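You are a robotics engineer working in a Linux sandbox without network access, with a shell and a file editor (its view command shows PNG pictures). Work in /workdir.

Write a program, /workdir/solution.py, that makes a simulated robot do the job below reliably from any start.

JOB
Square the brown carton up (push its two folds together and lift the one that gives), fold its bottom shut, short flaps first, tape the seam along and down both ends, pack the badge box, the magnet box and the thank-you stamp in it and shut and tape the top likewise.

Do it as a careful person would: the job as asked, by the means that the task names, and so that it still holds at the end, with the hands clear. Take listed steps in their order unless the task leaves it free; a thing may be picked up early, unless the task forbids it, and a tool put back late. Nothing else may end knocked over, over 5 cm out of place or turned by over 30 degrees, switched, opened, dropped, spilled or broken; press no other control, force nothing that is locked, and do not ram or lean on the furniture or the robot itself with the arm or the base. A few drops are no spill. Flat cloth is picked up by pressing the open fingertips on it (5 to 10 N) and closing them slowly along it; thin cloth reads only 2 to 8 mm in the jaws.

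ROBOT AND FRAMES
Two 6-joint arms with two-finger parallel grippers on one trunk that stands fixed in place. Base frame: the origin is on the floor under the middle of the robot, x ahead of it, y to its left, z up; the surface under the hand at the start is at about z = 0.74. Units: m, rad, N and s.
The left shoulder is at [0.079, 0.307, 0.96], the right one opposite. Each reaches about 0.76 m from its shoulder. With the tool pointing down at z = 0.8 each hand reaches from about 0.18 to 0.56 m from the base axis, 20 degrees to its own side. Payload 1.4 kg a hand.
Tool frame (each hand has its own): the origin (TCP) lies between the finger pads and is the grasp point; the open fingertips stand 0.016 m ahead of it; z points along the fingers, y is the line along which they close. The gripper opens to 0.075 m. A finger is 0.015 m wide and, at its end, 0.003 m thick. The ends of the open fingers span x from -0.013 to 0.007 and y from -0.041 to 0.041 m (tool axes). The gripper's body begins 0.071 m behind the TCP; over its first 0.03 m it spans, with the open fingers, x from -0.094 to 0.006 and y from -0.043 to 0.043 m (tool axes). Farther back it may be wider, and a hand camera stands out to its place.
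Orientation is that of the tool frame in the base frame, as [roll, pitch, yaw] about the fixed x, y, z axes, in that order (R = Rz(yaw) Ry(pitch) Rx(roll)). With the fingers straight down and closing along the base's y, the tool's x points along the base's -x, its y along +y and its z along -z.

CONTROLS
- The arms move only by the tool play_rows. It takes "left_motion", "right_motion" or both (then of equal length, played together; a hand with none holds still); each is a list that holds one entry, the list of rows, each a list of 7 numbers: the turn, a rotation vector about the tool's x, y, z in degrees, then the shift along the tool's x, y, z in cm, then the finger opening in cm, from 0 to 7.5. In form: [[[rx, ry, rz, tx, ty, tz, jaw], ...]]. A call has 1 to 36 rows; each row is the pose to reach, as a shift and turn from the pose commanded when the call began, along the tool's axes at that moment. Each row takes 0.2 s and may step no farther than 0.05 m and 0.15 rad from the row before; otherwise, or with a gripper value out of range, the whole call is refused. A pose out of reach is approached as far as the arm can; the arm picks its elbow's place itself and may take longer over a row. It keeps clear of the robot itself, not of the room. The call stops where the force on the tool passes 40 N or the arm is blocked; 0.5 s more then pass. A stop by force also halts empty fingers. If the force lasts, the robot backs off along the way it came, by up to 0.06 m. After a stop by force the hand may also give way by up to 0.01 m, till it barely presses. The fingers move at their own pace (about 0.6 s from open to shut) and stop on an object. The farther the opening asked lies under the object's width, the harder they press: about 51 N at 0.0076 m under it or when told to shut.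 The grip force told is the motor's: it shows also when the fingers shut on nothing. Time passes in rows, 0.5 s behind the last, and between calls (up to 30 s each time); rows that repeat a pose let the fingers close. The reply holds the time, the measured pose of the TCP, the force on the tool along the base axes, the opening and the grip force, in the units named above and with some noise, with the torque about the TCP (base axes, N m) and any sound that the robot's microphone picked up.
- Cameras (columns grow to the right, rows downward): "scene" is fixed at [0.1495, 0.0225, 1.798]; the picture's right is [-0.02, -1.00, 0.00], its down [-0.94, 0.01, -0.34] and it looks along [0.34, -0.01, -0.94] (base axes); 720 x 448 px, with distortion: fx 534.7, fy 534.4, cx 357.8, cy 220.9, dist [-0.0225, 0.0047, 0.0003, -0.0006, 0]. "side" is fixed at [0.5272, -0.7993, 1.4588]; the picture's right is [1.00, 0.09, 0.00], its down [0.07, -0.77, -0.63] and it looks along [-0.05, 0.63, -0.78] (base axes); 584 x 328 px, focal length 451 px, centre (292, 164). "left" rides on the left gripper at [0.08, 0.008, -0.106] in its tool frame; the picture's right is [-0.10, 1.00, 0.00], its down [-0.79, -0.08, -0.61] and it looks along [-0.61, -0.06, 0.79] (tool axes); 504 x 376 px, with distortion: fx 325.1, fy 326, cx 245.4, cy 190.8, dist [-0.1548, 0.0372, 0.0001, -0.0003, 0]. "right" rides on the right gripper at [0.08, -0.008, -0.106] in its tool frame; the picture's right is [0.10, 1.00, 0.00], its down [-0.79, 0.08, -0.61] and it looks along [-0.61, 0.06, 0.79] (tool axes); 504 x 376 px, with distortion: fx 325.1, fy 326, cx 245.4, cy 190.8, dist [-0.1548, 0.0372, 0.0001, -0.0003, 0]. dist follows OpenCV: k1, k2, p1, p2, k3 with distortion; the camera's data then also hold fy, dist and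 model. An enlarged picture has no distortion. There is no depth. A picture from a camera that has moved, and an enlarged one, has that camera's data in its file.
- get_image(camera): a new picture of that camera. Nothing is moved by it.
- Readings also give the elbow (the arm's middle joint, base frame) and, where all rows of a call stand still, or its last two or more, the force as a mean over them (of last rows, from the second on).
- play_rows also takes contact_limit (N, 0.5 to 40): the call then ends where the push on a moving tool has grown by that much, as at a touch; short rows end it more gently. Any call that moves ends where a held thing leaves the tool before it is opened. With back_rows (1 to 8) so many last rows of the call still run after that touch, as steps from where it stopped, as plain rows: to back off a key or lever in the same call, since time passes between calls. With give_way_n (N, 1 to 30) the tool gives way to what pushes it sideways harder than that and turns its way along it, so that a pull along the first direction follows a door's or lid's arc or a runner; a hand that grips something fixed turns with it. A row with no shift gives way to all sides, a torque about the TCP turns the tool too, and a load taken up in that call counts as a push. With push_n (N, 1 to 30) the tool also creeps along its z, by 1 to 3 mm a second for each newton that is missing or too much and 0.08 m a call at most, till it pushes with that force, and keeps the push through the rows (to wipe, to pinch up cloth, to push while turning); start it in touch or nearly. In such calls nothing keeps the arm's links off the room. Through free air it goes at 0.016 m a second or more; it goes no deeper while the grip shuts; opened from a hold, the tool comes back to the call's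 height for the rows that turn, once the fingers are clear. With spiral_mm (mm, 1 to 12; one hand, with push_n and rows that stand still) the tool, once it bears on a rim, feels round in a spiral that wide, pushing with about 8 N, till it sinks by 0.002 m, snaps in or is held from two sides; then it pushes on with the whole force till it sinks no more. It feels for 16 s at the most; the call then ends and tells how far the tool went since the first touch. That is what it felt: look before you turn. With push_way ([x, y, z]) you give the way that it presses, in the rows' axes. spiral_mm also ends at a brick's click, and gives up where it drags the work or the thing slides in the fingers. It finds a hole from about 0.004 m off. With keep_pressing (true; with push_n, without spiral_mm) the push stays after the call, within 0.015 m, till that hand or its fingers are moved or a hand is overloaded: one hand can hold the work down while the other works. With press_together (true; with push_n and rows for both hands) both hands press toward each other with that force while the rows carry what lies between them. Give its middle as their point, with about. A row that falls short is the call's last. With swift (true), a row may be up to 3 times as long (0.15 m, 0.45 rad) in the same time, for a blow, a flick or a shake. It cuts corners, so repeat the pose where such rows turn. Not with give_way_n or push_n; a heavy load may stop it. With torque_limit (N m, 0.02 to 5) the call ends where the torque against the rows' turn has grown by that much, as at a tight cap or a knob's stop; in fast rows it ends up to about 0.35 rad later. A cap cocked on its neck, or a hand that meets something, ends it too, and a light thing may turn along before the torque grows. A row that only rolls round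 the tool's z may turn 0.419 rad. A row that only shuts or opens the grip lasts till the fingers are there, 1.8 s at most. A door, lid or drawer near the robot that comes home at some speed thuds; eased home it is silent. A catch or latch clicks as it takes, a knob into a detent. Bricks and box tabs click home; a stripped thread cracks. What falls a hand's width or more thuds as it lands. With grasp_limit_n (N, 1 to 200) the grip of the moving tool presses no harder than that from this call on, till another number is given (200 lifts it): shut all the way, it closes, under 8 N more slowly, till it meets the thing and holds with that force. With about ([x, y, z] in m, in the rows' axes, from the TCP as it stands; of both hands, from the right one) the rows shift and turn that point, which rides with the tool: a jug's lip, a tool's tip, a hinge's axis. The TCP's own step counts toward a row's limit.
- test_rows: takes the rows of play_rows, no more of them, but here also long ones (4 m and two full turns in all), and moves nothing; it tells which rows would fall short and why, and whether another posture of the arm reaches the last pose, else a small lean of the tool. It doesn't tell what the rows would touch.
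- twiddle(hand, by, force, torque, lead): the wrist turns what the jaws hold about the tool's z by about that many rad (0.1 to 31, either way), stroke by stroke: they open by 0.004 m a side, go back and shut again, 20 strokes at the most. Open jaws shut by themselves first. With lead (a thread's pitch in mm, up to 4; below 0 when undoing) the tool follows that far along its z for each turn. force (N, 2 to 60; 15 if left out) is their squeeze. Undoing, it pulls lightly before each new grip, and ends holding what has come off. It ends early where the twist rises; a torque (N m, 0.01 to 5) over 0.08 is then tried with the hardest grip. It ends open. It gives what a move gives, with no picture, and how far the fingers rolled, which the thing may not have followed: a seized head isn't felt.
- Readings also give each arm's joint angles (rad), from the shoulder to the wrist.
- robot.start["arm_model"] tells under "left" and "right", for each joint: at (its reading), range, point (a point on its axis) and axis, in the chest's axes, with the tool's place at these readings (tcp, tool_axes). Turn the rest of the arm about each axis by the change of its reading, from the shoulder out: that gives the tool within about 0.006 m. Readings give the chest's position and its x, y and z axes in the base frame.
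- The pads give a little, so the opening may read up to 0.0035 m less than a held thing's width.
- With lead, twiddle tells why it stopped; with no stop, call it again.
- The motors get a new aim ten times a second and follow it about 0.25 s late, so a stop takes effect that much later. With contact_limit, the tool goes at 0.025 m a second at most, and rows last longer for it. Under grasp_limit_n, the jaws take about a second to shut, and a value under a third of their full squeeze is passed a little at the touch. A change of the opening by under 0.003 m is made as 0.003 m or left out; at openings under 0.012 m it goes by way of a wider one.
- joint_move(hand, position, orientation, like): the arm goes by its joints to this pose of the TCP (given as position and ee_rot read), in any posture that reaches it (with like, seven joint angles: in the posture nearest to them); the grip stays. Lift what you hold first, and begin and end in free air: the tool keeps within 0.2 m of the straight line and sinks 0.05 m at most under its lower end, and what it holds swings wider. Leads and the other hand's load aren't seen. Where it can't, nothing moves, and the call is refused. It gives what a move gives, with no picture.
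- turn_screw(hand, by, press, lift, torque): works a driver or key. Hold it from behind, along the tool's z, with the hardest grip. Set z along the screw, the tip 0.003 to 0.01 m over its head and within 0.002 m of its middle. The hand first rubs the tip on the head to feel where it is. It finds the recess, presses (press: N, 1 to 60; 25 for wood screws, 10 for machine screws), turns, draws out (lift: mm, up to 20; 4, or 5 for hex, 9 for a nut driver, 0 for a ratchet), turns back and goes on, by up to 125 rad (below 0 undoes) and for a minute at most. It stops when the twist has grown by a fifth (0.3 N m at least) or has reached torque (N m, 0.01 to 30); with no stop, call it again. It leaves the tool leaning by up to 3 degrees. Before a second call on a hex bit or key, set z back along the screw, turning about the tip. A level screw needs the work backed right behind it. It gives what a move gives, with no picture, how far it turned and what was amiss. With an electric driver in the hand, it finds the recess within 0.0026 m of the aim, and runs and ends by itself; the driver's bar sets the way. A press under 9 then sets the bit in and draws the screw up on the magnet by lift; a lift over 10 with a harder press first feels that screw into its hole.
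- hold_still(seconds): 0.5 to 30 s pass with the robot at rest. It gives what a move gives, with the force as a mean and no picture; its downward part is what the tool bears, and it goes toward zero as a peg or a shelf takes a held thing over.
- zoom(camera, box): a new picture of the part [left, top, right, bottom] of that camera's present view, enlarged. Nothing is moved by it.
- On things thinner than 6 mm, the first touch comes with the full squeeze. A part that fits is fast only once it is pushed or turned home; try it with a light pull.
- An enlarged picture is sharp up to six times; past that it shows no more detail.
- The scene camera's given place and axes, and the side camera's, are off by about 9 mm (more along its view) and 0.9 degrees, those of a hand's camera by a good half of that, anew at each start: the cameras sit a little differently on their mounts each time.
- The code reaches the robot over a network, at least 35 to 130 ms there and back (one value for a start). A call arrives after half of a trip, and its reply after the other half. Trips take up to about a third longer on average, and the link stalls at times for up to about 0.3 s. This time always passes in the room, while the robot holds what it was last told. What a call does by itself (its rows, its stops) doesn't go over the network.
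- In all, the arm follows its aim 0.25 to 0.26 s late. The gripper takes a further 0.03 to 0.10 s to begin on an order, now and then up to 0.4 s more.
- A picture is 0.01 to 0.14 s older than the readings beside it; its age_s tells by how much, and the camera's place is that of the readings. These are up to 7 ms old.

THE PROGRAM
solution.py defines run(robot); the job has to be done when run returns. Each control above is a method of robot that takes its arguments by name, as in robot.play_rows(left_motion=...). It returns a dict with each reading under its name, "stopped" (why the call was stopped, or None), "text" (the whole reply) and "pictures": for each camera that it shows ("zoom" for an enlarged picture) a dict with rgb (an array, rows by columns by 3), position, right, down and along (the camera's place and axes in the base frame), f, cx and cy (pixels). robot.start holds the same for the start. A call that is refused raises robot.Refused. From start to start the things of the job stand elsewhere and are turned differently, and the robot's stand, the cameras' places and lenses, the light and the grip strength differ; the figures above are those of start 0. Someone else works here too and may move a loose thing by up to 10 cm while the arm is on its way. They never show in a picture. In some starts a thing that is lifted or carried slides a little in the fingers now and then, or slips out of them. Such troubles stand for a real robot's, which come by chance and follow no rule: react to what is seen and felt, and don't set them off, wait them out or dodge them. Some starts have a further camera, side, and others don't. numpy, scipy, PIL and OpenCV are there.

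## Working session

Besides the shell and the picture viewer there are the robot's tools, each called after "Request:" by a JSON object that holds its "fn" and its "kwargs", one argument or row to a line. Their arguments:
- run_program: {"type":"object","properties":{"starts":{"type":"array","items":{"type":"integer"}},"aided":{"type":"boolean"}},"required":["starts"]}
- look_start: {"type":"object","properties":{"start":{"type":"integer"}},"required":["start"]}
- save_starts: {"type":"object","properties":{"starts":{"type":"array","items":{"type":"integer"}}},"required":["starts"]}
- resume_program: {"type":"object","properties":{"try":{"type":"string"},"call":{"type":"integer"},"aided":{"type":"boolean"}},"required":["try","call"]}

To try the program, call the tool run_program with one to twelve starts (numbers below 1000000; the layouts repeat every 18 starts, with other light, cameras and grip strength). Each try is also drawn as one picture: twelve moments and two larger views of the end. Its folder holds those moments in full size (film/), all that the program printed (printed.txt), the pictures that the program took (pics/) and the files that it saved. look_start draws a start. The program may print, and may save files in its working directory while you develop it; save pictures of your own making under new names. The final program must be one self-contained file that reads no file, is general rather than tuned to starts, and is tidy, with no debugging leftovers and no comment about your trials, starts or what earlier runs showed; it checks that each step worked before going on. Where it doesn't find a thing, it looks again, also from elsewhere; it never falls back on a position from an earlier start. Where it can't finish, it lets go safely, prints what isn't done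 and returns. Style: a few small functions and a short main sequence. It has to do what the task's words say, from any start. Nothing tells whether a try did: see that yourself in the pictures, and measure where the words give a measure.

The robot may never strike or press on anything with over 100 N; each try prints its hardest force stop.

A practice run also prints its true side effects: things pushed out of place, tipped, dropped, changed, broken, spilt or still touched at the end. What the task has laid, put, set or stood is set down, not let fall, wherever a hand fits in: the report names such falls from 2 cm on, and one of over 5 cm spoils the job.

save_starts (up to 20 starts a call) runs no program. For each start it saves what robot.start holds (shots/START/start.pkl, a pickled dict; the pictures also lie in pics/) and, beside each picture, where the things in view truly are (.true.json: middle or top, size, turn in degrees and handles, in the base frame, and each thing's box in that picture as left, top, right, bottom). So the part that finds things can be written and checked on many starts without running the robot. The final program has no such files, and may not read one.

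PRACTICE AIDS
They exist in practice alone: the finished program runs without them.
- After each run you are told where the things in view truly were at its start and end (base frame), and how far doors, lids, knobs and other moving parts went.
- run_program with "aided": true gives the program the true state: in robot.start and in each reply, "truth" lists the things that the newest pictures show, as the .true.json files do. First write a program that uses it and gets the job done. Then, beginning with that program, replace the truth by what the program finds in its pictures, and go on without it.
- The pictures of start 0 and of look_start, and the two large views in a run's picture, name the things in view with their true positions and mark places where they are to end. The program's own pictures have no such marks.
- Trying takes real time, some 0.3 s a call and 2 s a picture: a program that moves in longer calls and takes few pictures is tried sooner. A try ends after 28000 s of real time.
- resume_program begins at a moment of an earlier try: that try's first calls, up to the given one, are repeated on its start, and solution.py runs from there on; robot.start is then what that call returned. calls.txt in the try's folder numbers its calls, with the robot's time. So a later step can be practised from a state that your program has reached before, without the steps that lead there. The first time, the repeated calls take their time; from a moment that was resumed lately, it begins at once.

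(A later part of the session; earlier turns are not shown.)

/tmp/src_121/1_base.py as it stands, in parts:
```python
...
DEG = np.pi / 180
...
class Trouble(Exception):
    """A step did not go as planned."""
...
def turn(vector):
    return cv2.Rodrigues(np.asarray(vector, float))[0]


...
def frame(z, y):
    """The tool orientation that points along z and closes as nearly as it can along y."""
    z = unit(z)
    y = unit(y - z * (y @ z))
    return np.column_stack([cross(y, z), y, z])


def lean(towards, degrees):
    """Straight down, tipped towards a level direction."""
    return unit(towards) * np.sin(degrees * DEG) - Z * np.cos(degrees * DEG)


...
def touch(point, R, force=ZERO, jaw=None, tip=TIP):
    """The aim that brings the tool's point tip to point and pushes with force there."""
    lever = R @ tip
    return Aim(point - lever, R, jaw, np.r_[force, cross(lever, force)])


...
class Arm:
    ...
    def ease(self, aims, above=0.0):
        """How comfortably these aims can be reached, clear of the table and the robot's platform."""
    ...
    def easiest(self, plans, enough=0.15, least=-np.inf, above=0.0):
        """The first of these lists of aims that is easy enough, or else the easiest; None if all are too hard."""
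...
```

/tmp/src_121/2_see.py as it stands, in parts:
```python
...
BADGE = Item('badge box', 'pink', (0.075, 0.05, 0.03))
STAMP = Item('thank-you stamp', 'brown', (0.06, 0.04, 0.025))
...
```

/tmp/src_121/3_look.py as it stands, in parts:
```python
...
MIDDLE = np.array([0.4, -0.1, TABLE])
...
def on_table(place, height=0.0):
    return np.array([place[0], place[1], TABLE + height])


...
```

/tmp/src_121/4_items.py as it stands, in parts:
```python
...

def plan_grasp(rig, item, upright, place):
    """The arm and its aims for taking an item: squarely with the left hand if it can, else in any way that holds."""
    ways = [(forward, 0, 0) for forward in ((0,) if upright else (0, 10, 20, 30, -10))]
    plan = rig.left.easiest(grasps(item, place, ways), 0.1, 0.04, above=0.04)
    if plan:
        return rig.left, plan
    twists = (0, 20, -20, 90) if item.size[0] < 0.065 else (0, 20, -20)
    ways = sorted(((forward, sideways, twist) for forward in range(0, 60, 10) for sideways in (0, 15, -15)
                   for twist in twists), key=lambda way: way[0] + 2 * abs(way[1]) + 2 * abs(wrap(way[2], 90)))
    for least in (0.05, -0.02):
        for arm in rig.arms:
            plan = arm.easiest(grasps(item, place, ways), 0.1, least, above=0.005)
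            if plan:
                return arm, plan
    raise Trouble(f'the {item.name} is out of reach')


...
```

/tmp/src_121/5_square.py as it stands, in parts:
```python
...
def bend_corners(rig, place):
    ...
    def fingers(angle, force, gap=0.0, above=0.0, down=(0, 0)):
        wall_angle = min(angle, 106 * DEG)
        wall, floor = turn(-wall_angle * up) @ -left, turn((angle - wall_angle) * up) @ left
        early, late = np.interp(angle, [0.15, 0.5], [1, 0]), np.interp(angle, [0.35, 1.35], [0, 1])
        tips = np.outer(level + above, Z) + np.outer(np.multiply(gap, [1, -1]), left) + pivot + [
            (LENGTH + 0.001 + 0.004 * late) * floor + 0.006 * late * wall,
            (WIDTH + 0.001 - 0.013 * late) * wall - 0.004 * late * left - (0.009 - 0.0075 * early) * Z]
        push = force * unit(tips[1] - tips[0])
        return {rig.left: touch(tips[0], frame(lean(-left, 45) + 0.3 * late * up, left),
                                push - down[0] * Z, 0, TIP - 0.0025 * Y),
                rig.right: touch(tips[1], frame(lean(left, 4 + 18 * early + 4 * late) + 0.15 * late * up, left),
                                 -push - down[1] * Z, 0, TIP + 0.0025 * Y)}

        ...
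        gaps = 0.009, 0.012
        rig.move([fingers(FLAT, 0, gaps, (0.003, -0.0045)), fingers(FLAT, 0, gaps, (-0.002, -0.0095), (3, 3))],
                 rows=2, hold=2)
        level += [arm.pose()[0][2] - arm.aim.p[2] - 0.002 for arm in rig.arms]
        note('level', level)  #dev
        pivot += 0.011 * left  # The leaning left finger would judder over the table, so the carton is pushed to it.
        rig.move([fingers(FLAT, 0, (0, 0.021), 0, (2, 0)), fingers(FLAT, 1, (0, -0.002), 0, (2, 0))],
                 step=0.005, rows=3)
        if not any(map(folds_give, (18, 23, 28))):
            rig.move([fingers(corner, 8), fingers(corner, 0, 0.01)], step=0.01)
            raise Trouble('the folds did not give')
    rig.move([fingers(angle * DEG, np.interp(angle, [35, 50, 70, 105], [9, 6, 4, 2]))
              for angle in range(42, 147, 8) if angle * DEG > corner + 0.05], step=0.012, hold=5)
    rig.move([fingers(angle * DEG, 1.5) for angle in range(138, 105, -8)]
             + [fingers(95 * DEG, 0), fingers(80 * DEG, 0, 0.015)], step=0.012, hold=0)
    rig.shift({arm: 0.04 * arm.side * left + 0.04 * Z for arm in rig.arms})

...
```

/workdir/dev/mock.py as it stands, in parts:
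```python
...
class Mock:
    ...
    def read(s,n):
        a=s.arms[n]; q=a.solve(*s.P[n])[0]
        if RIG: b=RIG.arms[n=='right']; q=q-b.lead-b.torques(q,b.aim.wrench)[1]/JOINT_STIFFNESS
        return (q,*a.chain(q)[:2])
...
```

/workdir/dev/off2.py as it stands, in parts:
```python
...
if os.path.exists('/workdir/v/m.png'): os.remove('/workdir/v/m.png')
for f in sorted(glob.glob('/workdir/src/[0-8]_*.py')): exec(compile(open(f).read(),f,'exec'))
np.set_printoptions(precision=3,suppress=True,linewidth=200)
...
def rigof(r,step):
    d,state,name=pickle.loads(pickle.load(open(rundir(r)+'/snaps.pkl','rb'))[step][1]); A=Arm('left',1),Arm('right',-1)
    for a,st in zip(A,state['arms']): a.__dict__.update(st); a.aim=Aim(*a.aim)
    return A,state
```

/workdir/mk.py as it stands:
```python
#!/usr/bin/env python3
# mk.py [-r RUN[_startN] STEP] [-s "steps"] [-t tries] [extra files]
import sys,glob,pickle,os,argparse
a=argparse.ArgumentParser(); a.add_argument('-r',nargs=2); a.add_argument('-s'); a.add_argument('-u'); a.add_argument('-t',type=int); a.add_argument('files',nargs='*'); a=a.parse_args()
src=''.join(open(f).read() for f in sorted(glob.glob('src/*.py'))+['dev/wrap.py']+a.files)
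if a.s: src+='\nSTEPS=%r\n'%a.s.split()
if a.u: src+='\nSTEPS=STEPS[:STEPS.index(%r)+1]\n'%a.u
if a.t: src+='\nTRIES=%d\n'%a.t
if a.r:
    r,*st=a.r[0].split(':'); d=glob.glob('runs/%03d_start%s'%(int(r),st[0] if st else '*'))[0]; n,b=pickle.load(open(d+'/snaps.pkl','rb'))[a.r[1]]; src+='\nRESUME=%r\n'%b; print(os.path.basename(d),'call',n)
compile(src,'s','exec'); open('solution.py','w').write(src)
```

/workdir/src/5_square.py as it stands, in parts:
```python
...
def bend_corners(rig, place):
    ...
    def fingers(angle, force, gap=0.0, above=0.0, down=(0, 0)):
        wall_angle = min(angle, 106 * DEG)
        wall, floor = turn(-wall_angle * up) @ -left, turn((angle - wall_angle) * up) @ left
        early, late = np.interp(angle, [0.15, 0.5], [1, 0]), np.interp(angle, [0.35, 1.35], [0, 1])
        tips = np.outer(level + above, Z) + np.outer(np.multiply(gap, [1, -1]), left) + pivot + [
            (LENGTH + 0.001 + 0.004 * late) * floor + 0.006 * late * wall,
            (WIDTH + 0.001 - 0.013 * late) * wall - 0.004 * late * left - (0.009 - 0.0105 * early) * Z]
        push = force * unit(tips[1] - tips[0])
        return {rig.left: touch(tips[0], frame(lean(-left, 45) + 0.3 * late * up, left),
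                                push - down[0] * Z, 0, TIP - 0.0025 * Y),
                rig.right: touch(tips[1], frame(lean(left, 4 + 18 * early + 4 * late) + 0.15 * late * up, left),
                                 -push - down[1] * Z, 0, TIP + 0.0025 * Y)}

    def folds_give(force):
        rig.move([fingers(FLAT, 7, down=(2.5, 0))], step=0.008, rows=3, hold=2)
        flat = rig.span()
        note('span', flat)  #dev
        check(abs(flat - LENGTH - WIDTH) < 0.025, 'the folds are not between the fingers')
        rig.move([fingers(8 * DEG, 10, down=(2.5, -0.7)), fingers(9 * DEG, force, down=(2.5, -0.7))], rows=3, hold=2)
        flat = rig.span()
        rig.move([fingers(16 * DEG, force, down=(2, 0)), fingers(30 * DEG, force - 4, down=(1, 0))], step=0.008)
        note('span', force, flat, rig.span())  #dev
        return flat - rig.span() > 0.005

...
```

```bash
cd /workdir && for d in runs/122_start*; do echo "$(basename $d | sed s/_start/:/) $(grep "span [0-9][0-9] \|TROUBLE square" $d/log.txt | awk '{if($1=="span") printf "%s ",$2; else printf "T "}')"; done; grep "folds_give\|level\|span" runs/122_start49/log.txt | cut -c1-160 | head -22;  grep -B8 -A1 "badge box is not in" runs/122_start65/log.txt | cut -c1-120; grep -B8 -A1 "TROUBLE clear" runs/121_start65/log.txt | cut -c1-120
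```

```text
122:49 14 18 23 28 T 14 18 23 28 
122:63 14 18 23 
122:64 14 18 23 28 
122:65 14 18 
  level [-0.005 -0.004]
#117 144s folds_give |l[388 122 736] e[-5 0 0]1d F[-3 7 5] g0 |r[391 -244 745] e[-5 9 -1]2d F[3 -4 -2] g0 C[395 -57 748] el0 az-90 W2 B0/0/0/0 T0/?/0/0
  span 0.36649396912456267
#118 146s folds_give |l[389 121 736] e[-5 0 -1]1d F[-1 14 3] g0 |r[391 -243 764] e[-4 9 0]3d F[0 -14 -2] g0 C[395 -57 758] el0 az-90 W2 B0/0/0/0 T0/?/0/0
#119 148s folds_give |l[389 121 736] e[-5 0 -1]2d F[2 11 -1] g0 |r[392 -239 802] e[-4 -5 -3]1d F[0 -12 0] g0 C[395 -55 776] el0 az-90 W2 B0/0/0/0 T0/?/0/0
  span 14 0.36589512989095035 0.36595202802704424
#120 151s folds_give |l[395 122 736] e[2 0 0]1d F[-2 6 3] g0 |r[392 -245 747] e[-4 9 1]1d F[-3 -4 0] g0 C[395 -57 750] el0 az-90 W2 B0/0/0/0 T0/?/0/0
  span 0.3667433459534886
#121 153s folds_give |l[393 122 735] e[0 0 -1]1d F[-2 18 1] g0 |r[388 -243 766] e[-7 9 2]2d F[0 -19 -2] g0 C[394 -57 758] el0 az90 W2 B0/0/0/0 T0/?/0/0
#122 156s folds_give |l[387 122 736] e[-6 0 -1]2d F[2 16 -2] g0 |r[396 -239 801] e[0 -5 -4]1d F[0 -14 1] g0 C[397 -54 776] el0 az-89 W2 B0/0/0/0 T0/?/0/0
  span 18 0.3663372209548518 0.3662906629868623
#123 158s folds_give |l[395 123 736] e[1 1 -1]1d F[-2 5 4] g0 |r[393 -244 746] e[-3 10 0]2d F[-2 -4 1] g0 C[396 -57 749] el0 az-90 W2 B0/0/0/0 T0/?/0/0
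  span 0.36718593382309817
#124 161s folds_give |l[394 122 735] e[0 0 -1]1d F[-3 22 2] g0 |r[388 -243 763] e[-7 9 -2]3d F[-1 -22 -1] g0 C[394 -57 757] el0 az90 W2 B0/0/0/0 T0/?/0/0
#125 163s folds_give |l[385 122 735] e[-8 0 -2]2d F[2 20 -2] g0 |r[401 -239 802] e[5 -5 -3]1d F[0 -20 1] g0 C[400 -54 776] el0 az-88 W2 B0/0/0/0 T0/?/0/0
  span 23 0.36640236049106556 0.36681071500914053
#126 166s folds_give |l[397 123 736] e[3 1 -1]1d F[-1 6 3] g0 |r[392 -244 747] e[-4 9 1]2d F[-3 -5 1] g0 C[395 -57 750] el0 az90 W2 B0/0/0/0 T0/?/0/0
  span 0.36735098969659086
#127 168s folds_give |l[393 122 735] e[0 0 -2]2d F[-2 27 1] g0 |r[387 -243 767] e[-8 9 3]3d F[0 -27 0] g0 C[394 -56 760] el0 az90 W2 B0/0/0/0 T0/?/0/0
#128 170s folds_give |l[383 123 735] e[-10 1 -2]3d F[1 25 -1] g0 |r[401 -238 803] e[5 -5 -2]1d F[1 -25 2] g0 C[401 -53 777] el0 az-88 W2 B0/0/0/0 T0/?/0/0
  span 28 0.36669283115533313 0.3679461785594507
  level [-0.006 -0.004]
#64 pic scene clear_table
#65 53s reach_for |l[285 134 845] e[-5 0 -4]1d F[0 0 1] g75 
#66 pic left reach_for
  item badge box [295 112] err [-2 1] 0
#67 55s reach_for |l[293 116 782] e[-3 3 -2]1d F[0 1 2] g75 
#68 56s reach_for |l[295 112 784] e[-1 0 0]0d F[0 0 -1] g75 
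#69 57s reach_for |l[291 115 747] e[-4 2 -2]1d F[0 0 2] g75 
#70 63s take |l[290 115 745] e[-5 2 -4]1d F[0 0 1] g0 
  TROUBLE clear_table the badge box is not in the fingers
#71 65s let_go |l[290 115 745] e[-5 2 -4]1d F[0 0 1] g10 
#77 72s reach_for |l[438 125 787] e[-4 1 -2]1d F[-1 -1 1] g75 
#78 73s reach_for |l[439 124 787] e[-3 1 -2]0d F[-2 0 0] g75 
#79 74s reach_for |l[446 121 792] e[4 -3 3]1d F[-2 1 0] g75 
#80 75s reach_for |l[439 123 754] e[-3 0 0]0d F[0 0 2] g75 
#81 78s take |l[439 123 752] e[-3 0 -2]0d F[-1 1 3] g44 
#82 81s set_aside |l[421 181 794] e[42 -144 -7]51d F[2 -1 -1] g28 q[12 37 93 47 88 64] dq[16 8 -11 5 0 67] sent[-5 28 10
#83 82s set_aside |l[420 181 794] e[-1 0 -1]0d F[1 0 -1] g16 
#84 82s set_aside |l[420 181 794] e[-1 0 -1]0d F[-1 0 0] g1 
  TROUBLE clear_table stopped in row 7 (left hand): the held thing left the tool; the commanded pose is now the measured
#85 84s let_go |l[420 181 794] e[-1 0 -1]0d F[-2 0 0] g10 
```

```bash
cd /workdir && sed -i 's/frame(lean(-left, 45) + 0.3/frame(lean(-left, 45 - 15 * early) + 0.3/; s/down=(2.5, -0.7)/down=(4, -0.7)/g; s/fingers(16 \* DEG, force, down=(2, 0))/fingers(16 * DEG, force, down=(4, 0))/' src/5_square.py && ./mk.py -u square -t 3 && grep -n "down=" src/5_square.py
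```

```text
66:    def fingers(angle, force, gap=0.0, above=0.0, down=(0, 0)):
80:        rig.move([fingers(FLAT, 7, down=(2.5, 0))], step=0.008, rows=3, hold=2)
84:        rig.move([fingers(8 * DEG, 10, down=(4, -0.7)), fingers(9 * DEG, force, down=(4, -0.7))], rows=3, hold=2)
86:        rig.move([fingers(16 * DEG, force, down=(4, 0)), fingers(30 * DEG, force - 4, down=(1, 0))], step=0.008)
```

Request:
{"fn": "run_program", "kwargs": {
  "starts": [63,64,49],
  "aided": true
}}

```text
start 63: the program ran to its end; ended at 197 s after 136 calls; force stops 0; side effects: none; picture: runs/123_start63/film.png
truly, at the start (base frame, m): brown carton middle [0.307, -0.124, 0.742], turned -80.0 degrees; badge box middle [0.369, 0.185, 0.755], turned 85.0 degrees; brown carton inside top [0.264, -0.132, 0.818], turned -80.0 degrees; magnet box middle [0.422, 0.069, 0.757], turned -109.0 degrees; thank-you stamp middle [0.566, 0.084, 0.752], turned 137.0 degrees; brown carton left wall middle [0.301, -0.089, 0.748], turned to 2.0 degrees (shut 90.0, open 0.0); brown carton left bottom flap middle [0.218, -0.104, 0.748], turned to 0.0 degrees (shut 90.0, open 0.0); brown carton front bottom flap middle [0.22, -0.14, 0.742], turned to 0.0 degrees (shut 90.0, open 0.0); brown carton left top flap middle [0.385, -0.074, 0.748], turned to 0.0 degrees (shut 90.0, open 0.0); brown carton front top flap middle [0.395, -0.108, 0.742], turned to 0.0 degrees (shut 90.0, open 0.0); brown carton back wall middle [0.334, -0.271, 0.751], turned to 178.0 degrees (shut 90.0, open 0.0); brown carton back bottom flap middle [0.247, -0.287, 0.751], turned to 0.0 degrees (shut 90.0, open 0.0); brown carton back top flap middle [0.421, -0.256, 0.751], turned to 0.0 degrees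 (shut 90.0, open 0.0); teal tape gun middle [0.456, -0.505, 0.769], turned 28.0 degrees
truly, at the end (base frame, m): brown carton middle [0.407, -0.001, 0.742], turned -88.0 degrees; badge box middle [0.283, 0.326, 0.755], turned 0.0 degrees; magnet box middle [0.387, 0.329, 0.757], turned -179.0 degrees; thank-you stamp middle [0.492, 0.331, 0.752], turned 180.0 degrees; brown carton right bottom flap middle [0.327, -0.117, 0.818], turned to -0.1 degrees (shut 90.0, open 0.0); teal tape gun middle [0.456, -0.505, 0.769], turned 28.0 degrees; brown carton left bottom flap middle [0.317, 0.107, 0.819], turned to -0.3 degrees (shut 90.0, open 0.0); brown carton right wall middle [0.412, -0.113, 0.819], turned to 89.2 degrees (shut 90.0, open 0.0); brown carton left wall middle [0.402, 0.11, 0.819], turned to 89.2 degrees (shut 90.0, open 0.0); brown carton back bottom flap middle [0.318, -0.006, 0.895], turned to -0.0 degrees (shut 90.0, open 0.0); brown carton left top flap middle [0.487, 0.114, 0.819], turned to -0.0 degrees (shut 90.0, open 0.0); brown carton right top flap middle [0.496, -0.11, 0.818], turned to -0.1 degrees (shut 90.0, open 0.0); brown carton back wall middle [0.407, -0.003, 0.895], turned to 90.8 degrees (shut 90.0, open 0.0)
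truly, parts that move: brown carton left wall turns from 90 (shut) to 0 (open) degrees: 2 at the start, 2 to 135 on the way, 89.2 at the end; brown carton left bottom flap turns from 90 (shut) to 0 (open) degrees: 0 at the start, -0.3 to 0 on the way, -0.3 at the end; brown carton front bottom flap turns from 90 (shut) to 0 (open) degrees: 0 at the start, 0 to 0.7 on the way, 0.7 at the end; brown carton left top flap turns from 90 (shut) to 0 (open) degrees: 0 at the start, 0 to 0 on the way, -0 at the end; brown carton front top flap turns from 90 (shut) to 0 (open) degrees: 0 at the start, 0 to 0.3 on the way, 0.2 at the end; brown carton back wall turns from 90 (shut) to 0 (open) degrees: 178 at the start, 45 to 178 on the way, 90.8 at the end; brown carton back bottom flap turns from 90 (shut) to 0 (open) degrees: 0 at the start, 0 to 0 on the way, -0 at the end; brown carton back top flap turns from 90 (shut) to 0 (open) degrees: 0 at the start, 0 to 0 on the way, 0 at the end

start 64: the program ran to its end; ended at 119 s after 111 calls; force stops 0; side effects: none; picture: runs/123_start64/film.png
truly, at the start (base frame, m): brown carton middle [0.362, 0.053, 0.742], turned -65.0 degrees; badge box middle [0.246, 0.251, 0.755], turned 80.0 degrees; brown carton inside top [0.321, 0.034, 0.818], turned -65.0 degrees; magnet box middle [0.365, 0.293, 0.757], turned 99.0 degrees; thank-you stamp middle [0.577, 0.172, 0.752], turned -45.0 degrees; brown carton back bottom flap middle [0.345, -0.12, 0.751], turned to 0.0 degrees (shut 90.0, open 0.0); brown carton front bottom flap middle [0.281, 0.016, 0.742], turned to 0.0 degrees (shut 90.0, open 0.0); brown carton left bottom flap middle [0.27, 0.049, 0.748], turned to 0.0 degrees (shut 90.0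, open 0.0); brown carton back wall middle [0.425, -0.083, 0.751], turned to 178.0 degrees (shut 90.0, open 0.0); brown carton left top flap middle [0.424, 0.121, 0.748], turned to 0.0 degrees (shut 90.0, open 0.0); brown carton left wall middle [0.347, 0.085, 0.748], turned to 2.0 degrees (shut 90.0, open 0.0); brown carton front top flap middle [0.442, 0.091, 0.742], turned to 0.0 degrees (shut 90.0, open 0.0); brown carton back top flap middle [0.506, -0.045, 0.751], turned to 0.0 degrees (shut 90.0, open 0.0); teal tape gun middle [0.409, -0.388, 0.769], turned 14.0 degrees
truly, at the end (base frame, m): brown carton middle [0.362, 0.053, 0.742], turned -65.0 degrees; badge box middle [0.178, 0.211, 0.755], turned 79.0 degrees; brown carton inside top [0.321, 0.034, 0.818], turned -65.0 degrees; magnet box middle [0.312, 0.327, 0.757], turned -180.0 degrees; thank-you stamp middle [0.577, 0.172, 0.752], turned -45.0 degrees; teal tape gun middle [0.409, -0.388, 0.769], turned 14.0 degrees; brown carton right bottom flap middle [0.363, -0.15, 0.744], turned to -0.0 degrees (shut 90.0, open 0.0); brown carton back bottom flap middle [0.345, -0.12, 0.751], turned to 0.0 degrees (shut 90.0, open 0.0); brown carton left top flap middle [0.424, 0.121, 0.748], turned to 0.0 degrees (shut 90.0, open 0.0); brown carton left wall middle [0.347, 0.085, 0.748], turned to 2.0 degrees (shut 90.0, open 0.0)
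truly, parts that move: brown carton back bottom flap turns from 90 (shut) to 0 (open) degrees: 0 at the start, 0 to 0 on the way, 0 at the end; brown carton front bottom flap turns from 90 (shut) to 0 (open) degrees: 0 at the start, 0 to 0 on the way, 0 at the end; brown carton left bottom flap turns from 90 (shut) to 0 (open) degrees: 0 at the start, 0 to 0 on the way, 0 at the end; brown carton back wall turns from 90 (shut) to 0 (open) degrees: 178 at the start, 178 to 178 on the way, 178 at the end; brown carton left top flap turns from 90 (shut) to 0 (open) degrees: 0 at the start, 0 to 0 on the way, 0 at the end; brown carton left wall turns from 90 (shut) to 0 (open) degrees: 2 at the start, 2 to 2 on the way, 2 at the end; brown carton front top flap turns from 90 (shut) to 0 (open) degrees: 0 at the start, 0 to 0 on the way, 0 at the end; brown carton back top flap turns from 90 (shut) to 0 (open) degrees: 0 at the start, 0 to 0 on the way, 0 at the end
clear_table: the badge box is not in the fingers
clear_table: the badge box is out of reach
clear_table: the badge box is out of reach

start 49: the program ran to its end; ended at 209 s after 141 calls; force stops 0; side effects: none; picture: runs/123_start49/film.png
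truly, at the start (base frame, m): brown carton middle [0.513, -0.089, 0.742], turned -95.0 degrees; badge box middle [0.316, 0.065, 0.755], turned -110.0 degrees; brown carton inside top [0.469, -0.085, 0.818], turned -95.0 degrees; magnet box middle [0.428, 0.133, 0.757], turned -24.0 degrees; thank-you stamp middle [0.549, 0.076, 0.752], turned 171.0 degrees; brown carton back bottom flap middle [0.412, -0.231, 0.751], turned to 0.0 degrees (shut 90.0, open 0.0); brown carton right bottom flap middle [0.413, -0.266, 0.744], turned to -0.0 degrees (shut 90.0, open 0.0); brown carton front bottom flap middle [0.425, -0.081, 0.742], turned to 0.0 degrees (shut 90.0, open 0.0); brown carton back wall middle [0.501, -0.238, 0.751], turned to 178.0 degrees (shut 90.0, open 0.0); brown carton right wall middle [0.498, -0.273, 0.744], turned to 2.0 degrees (shut 90.0, open 0.0); brown carton left bottom flap middle [0.432, -0.047, 0.748], turned to 0.0 degrees (shut 90.0, open 0.0); brown carton left wall middle [0.516, -0.054, 0.748], turned to 2.0 degrees (shut 90.0, open 0.0); brown carton back top flap middle [0.589, -0.245, 0.751], turned to 0.0 degrees (shut 90.0, open 0.0); teal tape gun middle [0.46, -0.469, 0.769], turned 31.0 degrees; brown carton front top flap middle [0.602, -0.096, 0.742], turned to 0.0 degrees (shut 90.0, open 0.0); brown carton left top flap middle [0.601, -0.061, 0.748], turned to 0.0 degrees (shut 90.0, open 0.0)
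truly, at the end (base frame, m): brown carton middle [0.4, 0.003, 0.742], turned -90.0 degrees; badge box middle [0.383, 0.326, 0.755], turned -179.0 degrees; brown carton inside top [0.356, 0.003, 0.818], turned -90.0 degrees; magnet box middle [0.28, 0.324, 0.757], turned -1.0 degrees; thank-you stamp middle [0.483, 0.324, 0.752], turned -180.0 degrees; brown carton left bottom flap middle [0.315, 0.113, 0.819], turned to -0.0 degrees (shut 90.0, open 0.0); teal tape gun middle [0.46, -0.469, 0.769], turned 31.0 degrees; brown carton right bottom flap middle [0.316, -0.111, 0.818], turned to -0.0 degrees (shut 90.0, open 0.0); brown carton left wall middle [0.399, 0.113, 0.819], turned to 88.6 degrees (shut 90.0, open 0.0); brown carton right wall middle [0.401, -0.11, 0.819], turned to 88.6 degrees (shut 90.0, open 0.0); brown carton left top flap middle [0.484, 0.114, 0.819], turned to 0.0 degrees (shut 90.0, open 0.0); brown carton back bottom flap middle [0.311, -0.001, 0.895], turned to 0.0 degrees (shut 90.0, open 0.0); brown carton right top flap middle [0.486, -0.11, 0.818], turned to -0.0 degrees (shut 90.0, open 0.0); brown carton back wall middle [0.4, 0.0, 0.895], turned to 91.4 degrees (shut 90.0, open 0.0)
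truly, parts that move: brown carton back bottom flap turns from 90 (shut) to 0 (open) degrees: 0 at the start, 0 to 0 on the way, 0 at the end; brown carton right bottom flap turns from 90 (shut) to 0 (open) degrees: -0 at the start, -0 to -0 on the way, -0 at the end; brown carton front bottom flap turns from 90 (shut) to 0 (open) degrees: 0 at the start, 0 to 0 on the way, 0 at the end; brown carton back wall turns from 90 (shut) to 0 (open) degrees: 178 at the start, 45 to 178 on the way, 91.4 at the end; brown carton right wall turns from 90 (shut) to 0 (open) degrees: 2 at the start, 2 to 135 on the way, 88.6 at the end; brown carton left bottom flap turns from 90 (shut) to 0 (open) degrees: 0 at the start, 0 to 0 on the way, -0 at the end; brown carton left wall turns from 90 (shut) to 0 (open) degrees: 2 at the start, 2 to 135 on the way, 88.6 at the end; brown carton back top flap turns from 90 (shut) to 0 (open) degrees: 0 at the start, 0 to 0 on the way, 0 at the end
```

```bash
cd /workdir && for d in runs/123_start*; do echo "$(basename $d | sed s/_start/:/) $(grep "span [0-9][0-9] \|TROUBLE square" $d/log.txt | awk '{if($1=="span") printf "%s ",$2; else printf "T "}')"; done; grep "folds_give\|level\|span" runs/123_start49/log.txt | cut -c1-160 | head -12
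```

```text
123:49 14 18 23 28 
123:63 14 18 23 28 
123:64 
  level [-0.006 -0.004]
#116 142s folds_give |l[387 123 735] e[-6 0 -1]1d F[0 8 5] g0 |r[392 -244 743] e[-6 9 -3]2d F[2 -4 -2] g0 C[397 -56 746] el0 az-89 W2 B0/0/0/0 T0/?/0/0
  span 0.36708182646054305
#117 145s folds_give |l[386 124 735] e[-7 1 -1]1d F[0 14 6] g0 |r[395 -242 765] e[-3 9 1]2d F[2 -12 -2] g0 C[398 -56 758] el0 az-89 W2 B0/0/0/0 T0/?/0/0
#118 147s folds_give |l[387 124 735] e[-6 1 -1]2d F[0 11 1] g0 |r[398 -237 803] e[0 -5 -2]1d F[-1 -11 0] g0 C[399 -53 776] el0 az-88 W2 B0/0/0/0 T0/?/0/0
  span 14 0.36723298875922933 0.3669172487179927
#119 150s folds_give |l[388 122 736] e[-5 0 0]1d F[-2 7 2] g0 |r[396 -245 748] e[-2 9 2]2d F[-2 -5 0] g0 C[398 -57 750] el0 az-89 W2 B0/0/0/0 T0/?/0/0
  span 0.3671437712650597
#120 152s folds_give |l[388 122 735] e[-5 0 -1]1d F[-1 17 -1] g0 |r[394 -243 765] e[-4 8 1]2d F[0 -17 -1] g0 C[397 -57 758] el0 az-89 W2 B0/0/0/0 T0/?/0/0
#121 154s folds_give |l[386 124 734] e[-7 2 -1]2d F[0 14 0] g0 |r[397 -237 802] e[-1 -5 -3]1d F[1 -16 0] g0 C[399 -53 776] el0 az-88 W2 B0/0/0/0 T0/?/0/0
  span 18 0.3671411265781979 0.367551701694063
#122 157s folds_give |l[390 122 736] e[-3 -1 0]1d F[-2 9 2] g0 |r[395 -245 746] e[-3 9 0]2d F[-3 -4 0] g0 C[398 -57 749] el0 az-89 W2 B0/0/0/0 T0/?/0/0
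```

```bash
cd /workdir && cp /tmp/src_121/5_square.py src/5_square.py && cat > /tmp/e.py <<'E'
def sub(p,a,b):
    p='/workdir/src/'+p; s=open(p).read(); assert s.count(a)==1,(p,a,s.count(a)); open(p,'w').write(s.replace(a,b))
sub('5_square.py','(18, 23, 28)','(24, 29, 33)')
sub('5_square.py','0.0075 * early','0.009 * early')
sub('4_items.py','''def plan_grasp(rig, item, upright, place):''','''def drag(rig, item, place):
    """Pulls an item nearer to the middle of the table, with a fingertip on its top."""
    top, way = on_table(place, item.size[2]), np.sign(MIDDLE[0] - place[0]) * X
    plans = [[touch(top + along * way + up * Z, R, -force * Z, 0)
              for along, up, force in ((0.04, 0.06, 0), (0, 0.01, 0), (0, 0, 3), (0.07, 0, 3), (0.07, 0.06, 0))]
             for tilt, skew, roll in product((30, 45, 60), (0, 0.7, -0.7), range(0, 360, 45))
             for R in [frame(lean(skew * Y - way, tilt), Y) @ turn(roll * DEG * Z)]]
    arm, plan = max(((arm, arm.easiest(plans)) for arm in rig.arms), key=lambda pair: pair[0].ease(pair[1]))
    rig.travel({**{other: other.home for other in rig.arms}, arm: plan[0]})
    rig.go(arm, *plan[1:], step=0.01, rows=3)


def plan_grasp(rig, item, upright, place):''')
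sub('4_items.py','''    raise Trouble(f'the {item.name} is out of reach')''','''    drag(rig, item, place)
    raise Trouble(f'the {item.name} lay out of reach')''')
E
python3 /tmp/e.py; sed -n '/^def run/,$p' dev/wrap.py; tail -12 runs/123_start64/log.txt | cut -c1-150; cat > /tmp/a.py <<'E'
exec(open('/workdir/dev/off2.py').read())
A,state=rigof('123:64','clear_table')
class R:
    def travel(s,leg): s.leg=leg
    def go(s,arm,*plan,**k): s.arm=arm; s.plan=[s.leg[arm],*plan]
rig=R(); rig.arms=A; rig.left,rig.right=A
for x in (0.15,0.18,0.2,0.62,0.66,0.7):
    row=[]
    for y in (-0.15,0,0.1,0.2,0.3,0.4):
        t=time.time(); drag(rig,BADGE,np.array([x,y,1.5])); row.append(f'{rig.arm.name[0]} {rig.arm.ease(rig.plan):5.2f} z{rig.plan[0].R[:,2].round(1)}')
    print(x,*row,round(time.time()-t,1))
E
python3 /tmp/a.py
```

```text
def run(robot):
    global RIG
    P=Proxy(robot); first=0
    if 'RESUME' in globals():
        d,state,name=pickle.loads(RESUME); D.update(d); D['pics']=[]; rig=Rig.__new__(Rig); rig.robot=P; rig.left,rig.right=rig.arms=Arm('left',1),Arm('right',-1)
        for a,st in zip(rig.arms,state.pop('arms')): a.__dict__.update(st); a.aim=Aim(*a.aim)
        v=View.__new__(View); v.__dict__.update(state.pop('scene')); v.warm=np.zeros(v.warm); rig.scene=v; rig.upright=False; rig.packed=[]; rig.short_flaps=95 if name.startswith(('fold_long_flaps','tape')) else 0; rig.__dict__.update(state); first=STEPS.index(name) if name in STEPS else 0
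    else: rig=Rig(P)
    RIG=rig; snaps={}
    def snap(name):
        st={k:v for k,v in rig.__dict__.items() if k not in('robot','left','right','arms','scene','heard')}; st['heard']=[]
        st['arms']=[{**{k:v for k,v in a.__dict__.items() if k!='home'},'aim':tuple(a.aim)} for a in rig.arms]
        st['scene']={**{k:getattr(rig.scene,k) for k in('K','p','R','given','table','arm')},'warm':rig.scene.warm.shape}
        snaps[name]=(D['n'],pickle.dumps(({k:D[k] for k in('n','T','gauge','gp','t')},st,name))); pickle.dump(snaps,open('snaps.pkl','wb')); pickle.dump(D['pics'],open('pics.pkl','wb'))
    try:
        for name in STEPS[first:]:
            snap(name); log(f"== {name} #{D['n']} {D['t']:.0f}s",box_line())
            if not attempt(rig,globals()[name.rstrip('0123456789')],globals().get('TRIES',7)): log('== FAILED',name); break
        else: snap('end'); log(f"== end #{D['n']} {D['t']:.0f}s",box_line())
    except Exception: log('== CRASH',traceback.format_exc())
    pickle.dump(D['pics'],open('pics.pkl','wb'))
#102 110s views_around |l[316 204 1013] e[0 -2 -3]1d F[0 -1 1] g75 
#103 pic scene views_around
#104 pic left views_around
  TROUBLE clear_table the badge box is out of reach
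#105 112s let_go |l[316 204 1014] e[0 -1 -2]1d F[-1 1 1] g75 
#106 113s let_go |l[316 204 1013] e[0 -1 -2]1d F[1 1 1] g75 
#107 114s withdraw |l[316 204 1012] e[0 0 -1]0d F[0 2 0] g75 
#108 116s withdraw |l[309 198 1049] e[0 0 -2]0d F[-1 3 -2] g75 
#109 117s withdraw |l[308 198 1049] e[0 1 -2]0d F[0 3 -1] g75 
#110 118s back_off 
#111 119s back_off 
== FAILED clear_table
0.15 r  0.15 z[-0.5  0.  -0.9] l  0.17 z[-0.5  0.  -0.9] l  0.17 z[-0.5  0.  -0.9] l  0.18 z[-0.5  0.  -0.9] l  0.18 z[-0.5  0.  -0.9] l  0.17 z[-0.5  0.  -0.9] 0.1
0.18 r  0.35 z[-0.5  0.  -0.9] r  0.20 z[-0.5  0.  -0.9] l  0.30 z[-0.5  0.  -0.9] l  0.35 z[-0.5  0.  -0.9] l  0.34 z[-0.5  0.  -0.9] l  0.34 z[-0.5  0.  -0.9] 0.1
0.2 r  0.31 z[-0.5  0.  -0.9] r  0.21 z[-0.5  0.  -0.9] r  0.34 z[-0.4  0.3 -0.9] l  0.31 z[-0.5  0.  -0.9] l  0.32 z[-0.5  0.  -0.9] l  0.31 z[-0.5  0.  -0.9] 0.1
0.62 r  0.68 z[ 0.5  0.  -0.9] l  0.19 z[ 0.4 -0.3 -0.9] r  0.27 z[ 0.6  0.4 -0.7] l  0.69 z[ 0.5  0.  -0.9] l  0.69 z[ 0.5  0.  -0.9] l  0.69 z[ 0.5  0.  -0.9] 0.1
0.66 r  0.31 z[ 0.5  0.  -0.9] r  0.35 z[ 0.7  0.  -0.7] r  0.30 z[ 0.7  0.5 -0.5] l  0.17 z[ 0.5  0.  -0.9] l  0.25 z[ 0.5  0.  -0.9] l  0.39 z[ 0.5  0.  -0.9] 0.1
0.7 r  0.36 z[ 0.7  0.  -0.7] r  0.24 z[ 0.9  0.  -0.5] l  0.22 z[ 0.7  0.  -0.7] l  0.21 z[ 0.5  0.  -0.9] l  0.23 z[ 0.5  0.  -0.9] l  0.20 z[ 0.5  0.  -0.9] 0.2
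```

```bash
cd /workdir && ./mk.py -r 123:64 clear_table -u square
```

```text
123_start64 call 63
```

Request:
{"fn": "resume_program", "kwargs": {
  "try": "123_start64",
  "call": 111,
  "aided": true
}}

```text
start 64: the program ran to its end; ended at 254 s after 69 calls; force stops 0; side effects: none; picture: runs/124_start64/film.png
truly, at the start (base frame, m): brown carton middle [0.362, 0.053, 0.742], turned -65.0 degrees; badge box middle [0.246, 0.251, 0.755], turned 80.0 degrees; brown carton inside top [0.321, 0.034, 0.818], turned -65.0 degrees; magnet box middle [0.365, 0.293, 0.757], turned 99.0 degrees; thank-you stamp middle [0.577, 0.172, 0.752], turned -45.0 degrees; brown carton back bottom flap middle [0.345, -0.12, 0.751], turned to 0.0 degrees (shut 90.0, open 0.0); brown carton front bottom flap middle [0.281, 0.016, 0.742], turned to 0.0 degrees (shut 90.0, open 0.0); brown carton left bottom flap middle [0.27, 0.049, 0.748], turned to 0.0 degrees (shut 90.0, open 0.0); brown carton back wall middle [0.425, -0.083, 0.751], turned to 178.0 degrees (shut 90.0, open 0.0); brown carton left top flap middle [0.424, 0.121, 0.748], turned to 0.0 degrees (shut 90.0, open 0.0); brown carton left wall middle [0.347, 0.085, 0.748], turned to 2.0 degrees (shut 90.0, open 0.0); brown carton front top flap middle [0.442, 0.091, 0.742], turned to 0.0 degrees (shut 90.0, open 0.0); brown carton back top flap middle [0.506, -0.045, 0.751], turned to 0.0 degrees (shut 90.0, open 0.0); teal tape gun middle [0.409, -0.388, 0.769], turned 14.0 degrees
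truly, at the end (base frame, m): brown carton middle [0.413, 0.009, 0.742], turned -94.0 degrees; badge box middle [0.413, 0.328, 0.755], turned 0.0 degrees; brown carton inside top [0.369, 0.012, 0.818], turned -94.0 degrees; magnet box middle [0.312, 0.327, 0.757], turned -180.0 degrees; thank-you stamp middle [0.51, 0.329, 0.752], turned 1.0 degrees; teal tape gun middle [0.409, -0.389, 0.769], turned 14.0 degrees; brown carton left bottom flap middle [0.336, 0.125, 0.819], turned to 0.0 degrees (shut 90.0, open 0.0); brown carton right bottom flap middle [0.321, -0.098, 0.818], turned to -0.1 degrees (shut 90.0, open 0.0); brown carton left wall middle [0.42, 0.12, 0.819], turned to 88.9 degrees (shut 90.0, open 0.0); brown carton right wall middle [0.406, -0.104, 0.819], turned to 88.9 degrees (shut 90.0, open 0.0); brown carton back bottom flap middle [0.324, 0.012, 0.895], turned to 0.0 degrees (shut 90.0, open 0.0); brown carton right top flap middle [0.49, -0.109, 0.818], turned to -0.1 degrees (shut 90.0, open 0.0); brown carton left top flap middle [0.505, 0.114, 0.819], turned to 0.0 degrees (shut 90.0, open 0.0); brown carton back wall middle [0.413, 0.007, 0.895], turned to 91.1 degrees (shut 90.0, open 0.0)
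truly, parts that move: brown carton back bottom flap turns from 90 (shut) to 0 (open) degrees: 0 at the start, 0 to 0 on the way, 0 at the end; brown carton front bottom flap turns from 90 (shut) to 0 (open) degrees: 0 at the start, 0 to 0 on the way, 0 at the end; brown carton left bottom flap turns from 90 (shut) to 0 (open) degrees: 0 at the start, 0 to 0 on the way, 0 at the end; brown carton back wall turns from 90 (shut) to 0 (open) degrees: 178 at the start, 45 to 178 on the way, 91.1 at the end; brown carton left top flap turns from 90 (shut) to 0 (open) degrees: 0 at the start, 0 to 0 on the way, 0 at the end; brown carton left wall turns from 90 (shut) to 0 (open) degrees: 2 at the start, 2 to 135 on the way, 88.9 at the end; brown carton front top flap turns from 90 (shut) to 0 (open) degrees: 0 at the start, 0 to 0 on the way, 0 at the end; brown carton back top flap turns from 90 (shut) to 0 (open) degrees: 0 at the start, 0 to 0 on the way, 0 at the end
clear_table: the badge box lay out of reach
```

```bash
cd /workdir && cut -c1-150 runs/124_start64/log.txt | grep -v "pic \|let_go\|withdraw\|back_off" | head -50
```

```text
== clear_table #63 51s 
#66 123s views_around |l[316 205 1013] e[0 -1 -3]1d F[0 0 0] g75 
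#69 128s drag |l[203 214 830] e[-3 2 0]1d F[0 0 2] g0 
#70 134s drag |l[236 212 827] e[0 0 -3]1d F[-1 0 -2] g0 
  TROUBLE clear_table the badge box lay out of reach
#79 146s reach_for |l[224 178 847] e[-3 1 -2]1d F[0 1 0] g75 
  item badge box [233 203] err [0 -2] 0
#81 148s reach_for |l[229 204 781] e[-4 1 -3]1d F[0 -1 2] g75 
#82 148s reach_for |l[233 203 783] e[0 0 -1]0d F[1 -1 -2] g75 
#83 150s reach_for |l[229 204 747] e[-4 1 -2]1d F[0 -1 1] g75 
#84 153s take |l[229 204 746] e[-4 1 -3]1d F[0 0 4] g49 
#85 156s set_aside |l[401 326 794] e[1 1 -2]1d F[-3 0 0] g49 
#86 158s set_aside |l[397 327 750] e[-2 2 -1]1d F[1 -1 0] g49 
#88 161s set_aside |l[405 327 829] e[5 2 -2]1d F[1 0 -1] g75 
#89 163s reach_for |l[526 204 832] e[-2 -1 1]0d F[-5 0 0] g75 
  item thank-you stamp [565 166] err [0 -3] 0
#91 165s reach_for |l[569 162 783] e[0 0 2]0d F[-6 2 0] g75 
#92 166s reach_for |l[568 162 748] e[-1 0 2]0d F[0 1 1] g75 
#93 170s take |l[565 163 744] e[-3 1 -2]1d F[-1 1 3] g40 
#94 172s set_aside |l[498 326 784] e[-7 1 -9]2d F[4 1 -1] g40 
#95 174s set_aside |l[502 326 746] e[-3 1 -2]1d F[0 0 0] g40 
#97 177s set_aside |l[511 327 826] e[5 2 -2]1d F[0 1 -1] g74 
== square #97 177s 
#98 179s rest 
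  lying [380.4 -17.3  24.8   2.5] 1.0 [0.3, 0.62, 0.76, 0.76, 1.0] true 
  flat [380.5 -17.4  24.8] err [0 0] 0.0
#102 182s slide_flat |l[352 87 827] e[-5 2 -3]1d F[1 -1 1] g0 |r[400 -122 829] e[-3 -2 -1]1d F[0 0 2] g0 
#103 184s slide_flat |l[349 90 750] e[-9 4 -1]2d F[0 1 7] g0 |r[396 -123 751] e[-7 -2 0]2d F[-1 -2 8] g0 
#104 187s slide_flat |l[416 30 752] e[8 2 1]2d F[-2 4 4] g0 |r[357 -176 752] e[-5 1 1]1d F[1 2 4] g0 
#105 188s slide_flat |l[417 29 820] e[8 2 0]2d F[0 0 -1] g0 |r[366 -175 822] e[3 3 2]2d F[0 1 -3] g0 
#106 192s rest 
  flat [395.2 -75.8  -2.1] err [0 1] 0.2
#109 194s bend_corners |l[397 145 835] e[-6 3 -7]2d F[-3 0 0] g0 |r[384 -295 845] e[-3 -1 -4]1d F[-2 0 0] g0 
#110 196s bend_corners |l[400 128 756] e[-3 1 -1]1d F[0 0 1] g0 |r[386 -280 763] e[-2 -1 -1]1d F[1 -1 1] g0 
#111 198s bend_corners |l[400 123 739] e[-2 3 -1]1d F[0 3 8] g0 |r[388 -275 737] e[0 1 -1]0d F[2 0 7] g0 
  level [-0.003 -0.003]
#112 201s bend_corners |l[400 125 739] e[-2 2 0]1d F[-2 0 4] g0 |r[384 -249 741] e[-5 2 -4]1d F[3 -1 -1] g0 
#113 202s folds_give |l[399 123 738] e[-3 0 0]1d F[0 7 4] g0 |r[384 -245 742] e[-4 8 -3]2d F[2 -5 -1] g0 
  span 0.36779357953916353
#114 204s folds_give |l[399 122 736] e[-3 -1 -2]1d F[-1 24 3] g0 |r[384 -244 761] e[-4 7 -2]2d F[0 -23 -1] g0 
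#115 207s folds_give |l[398 123 738] e[-4 0 -2]1d F[3 21 -2] g0 |r[392 -240 801] e[2 -8 -5]1d F[-1 -22 0] g0 
  span 24 0.3668801967370872 0.3680764754607799
#116 210s folds_give |l[401 121 740] e[-2 -2 1]0d F[-4 3 3] g0 |r[386 -246 745] e[-3 7 0]1d F[-3 -5 1] g0 
  span 0.36722425871866976
#117 212s folds_give |l[402 120 737] e[-1 -3 -2]1d F[0 28 0] g0 |r[386 -241 773] e[-2 9 10]2d F[-1 -29 5] g0 
#118 214s folds_give |l[399 121 737] e[-4 -2 -2]1d F[3 24 0] g0 |r[392 -208 837] e[2 22 31]7d F[-2 -22 17] g0 
  span 29 0.36340523859951424 0.3435362628066791
#119 219s bend_corners |l[399 127 752] e[-2 51 -138]1d F[1 2 -3] g0 |r[392 -70 862] e[-4 -2 -2]1d F[-3 -3 1] g0 
#120 223s bend_corners |l[399 86 875] e[-2 9 -14]3d F[0 4 -2] g0 |r[391 -76 861] e[-5 -7 -2]2d F[-3 -5 0] g0 
#121 228s bend_corners |l[401 140 742] e[-3 -1 -3]1d F[-1 0 1] g0 |r[393 -146 863] e[0 -1 -4]1d F[4 2 0] g0 
```

```bash
cd /workdir && cat > /tmp/x.py <<'E'

_pack=pack; _first=[1]
def pack(rig):
    if _first: _first.pop(); rig.places.pop(STAMP.name)
    _pack(rig)
E
./mk.py -r 120:59 pack -u pack /tmp/x.py
```

```text
120_start59 call 321
```

Request:
{"fn": "resume_program", "kwargs": {
  "try": "120_start59",
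  "call": 411,
  "aided": true
}}

```text
start 59: the program ran to its end; ended at 725 s after 55 calls; force stops 0; side effects: none; picture: runs/125_start59/film.png
truly, at the start (base frame, m): badge box middle [0.568, 0.063, 0.755], turned -179.0 degrees; brown carton inside top [0.39, -0.209, 0.818], turned -117.0 degrees; magnet box middle [0.428, 0.013, 0.757], turned 23.0 degrees; thank-you stamp middle [0.595, -0.097, 0.752], turned -149.0 degrees; brown carton back bottom flap middle [0.283, -0.323, 0.751], turned to 0.0 degrees (shut 90.0, open 0.0); brown carton back wall middle [0.362, -0.363, 0.751], turned to 178.0 degrees (shut 90.0, open 0.0); brown carton right wall middle [0.346, -0.395, 0.744], turned to 2.0 degrees (shut 90.0, open 0.0); brown carton front bottom flap middle [0.35, -0.189, 0.742], turned to 0.0 degrees (shut 90.0, open 0.0); brown carton left bottom flap middle [0.37, -0.16, 0.748], turned to 0.0 degrees (shut 90.0, open 0.0); brown carton left wall middle [0.446, -0.198, 0.748], turned to 2.0 degrees (shut 90.0, open 0.0); brown carton back top flap middle [0.441, -0.403, 0.751], turned to 0.0 degrees (shut 90.0, open 0.0); brown carton front top flap middle [0.509, -0.27, 0.742], turned to 0.0 degrees (shut 90.0, open 0.0); brown carton left top flap middle [0.521, -0.237, 0.748], turned to 0.0 degrees (shut 90.0, open 0.0)
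truly, at the end (base frame, m): brown carton middle [0.371, 0.032, 0.792], turned 18.0 degrees; badge box middle [0.396, -0.01, 0.761], turned -158.0 degrees; brown carton inside top [0.394, -0.041, 0.748], turned 18.0 degrees; magnet box middle [0.417, -0.066, 0.763], turned 18.0 degrees; thank-you stamp middle [0.381, -0.028, 0.787], turned -164.0 degrees; brown carton front top flap middle [0.37, 0.033, 0.881], turned to -1.5 degrees (shut 90.0, open 0.0); brown carton back top flap middle [0.424, -0.111, 0.881], turned to 0.7 degrees (shut 90.0, open 0.0); brown carton right top flap middle [0.504, -0.005, 0.877], turned to -1.0 degrees (shut 90.0, open 0.0); brown carton left top flap middle [0.291, -0.074, 0.877], turned to -0.0 degrees (shut 90.0, open 0.0); brown carton back wall middle [0.424, -0.112, 0.792], turned to 92.6 degrees (shut 90.0, open 0.0); brown carton right wall middle [0.504, -0.005, 0.792], turned to 87.4 degrees (shut 90.0, open 0.0); brown carton left wall middle [0.291, -0.074, 0.792], turned to 87.4 degrees (shut 90.0, open 0.0); brown carton front bottom flap middle [0.382, -0.004, 0.742], turned to 90.3 degrees (shut 90.0, open 0.0); brown carton back bottom flap middle [0.412, -0.075, 0.742], turned to 90.3 degrees (shut 90.0, open 0.0); brown carton right bottom flap middle [0.468, -0.018, 0.746], turned to 90.0 degrees (shut 90.0, open 0.0); brown carton left bottom flap middle [0.327, -0.061, 0.748], turned to 93.3 degrees (shut 90.0, open 0.0)
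truly, parts that move: brown carton back bottom flap turns from 90 (shut) to 0 (open) degrees: 0 at the start, -22.2 to 90.5 on the way, 90.3 at the end; brown carton back wall turns from 90 (shut) to 0 (open) degrees: 178 at the start, 45 to 178 on the way, 92.6 at the end; brown carton right wall turns from 90 (shut) to 0 (open) degrees: 2 at the start, 2 to 135 on the way, 87.4 at the end; brown carton front bottom flap turns from 90 (shut) to 0 (open) degrees: 0 at the start, -0.1 to 90.5 on the way, 90.3 at the end; brown carton left bottom flap turns from 90 (shut) to 0 (open) degrees: 0 at the start, 0 to 164.3 on the way, 93.3 at the end; brown carton left wall turns from 90 (shut) to 0 (open) degrees: 2 at the start, 2 to 135 on the way, 87.4 at the end; brown carton back top flap turns from 90 (shut) to 0 (open) degrees: 0 at the start, -1.9 to 5.4 on the way, 0.7 at the end; brown carton front top flap turns from 90 (shut) to 0 (open) degrees: 0 at the start, -3.9 to 3.4 on the way, -1.5 at the end
```

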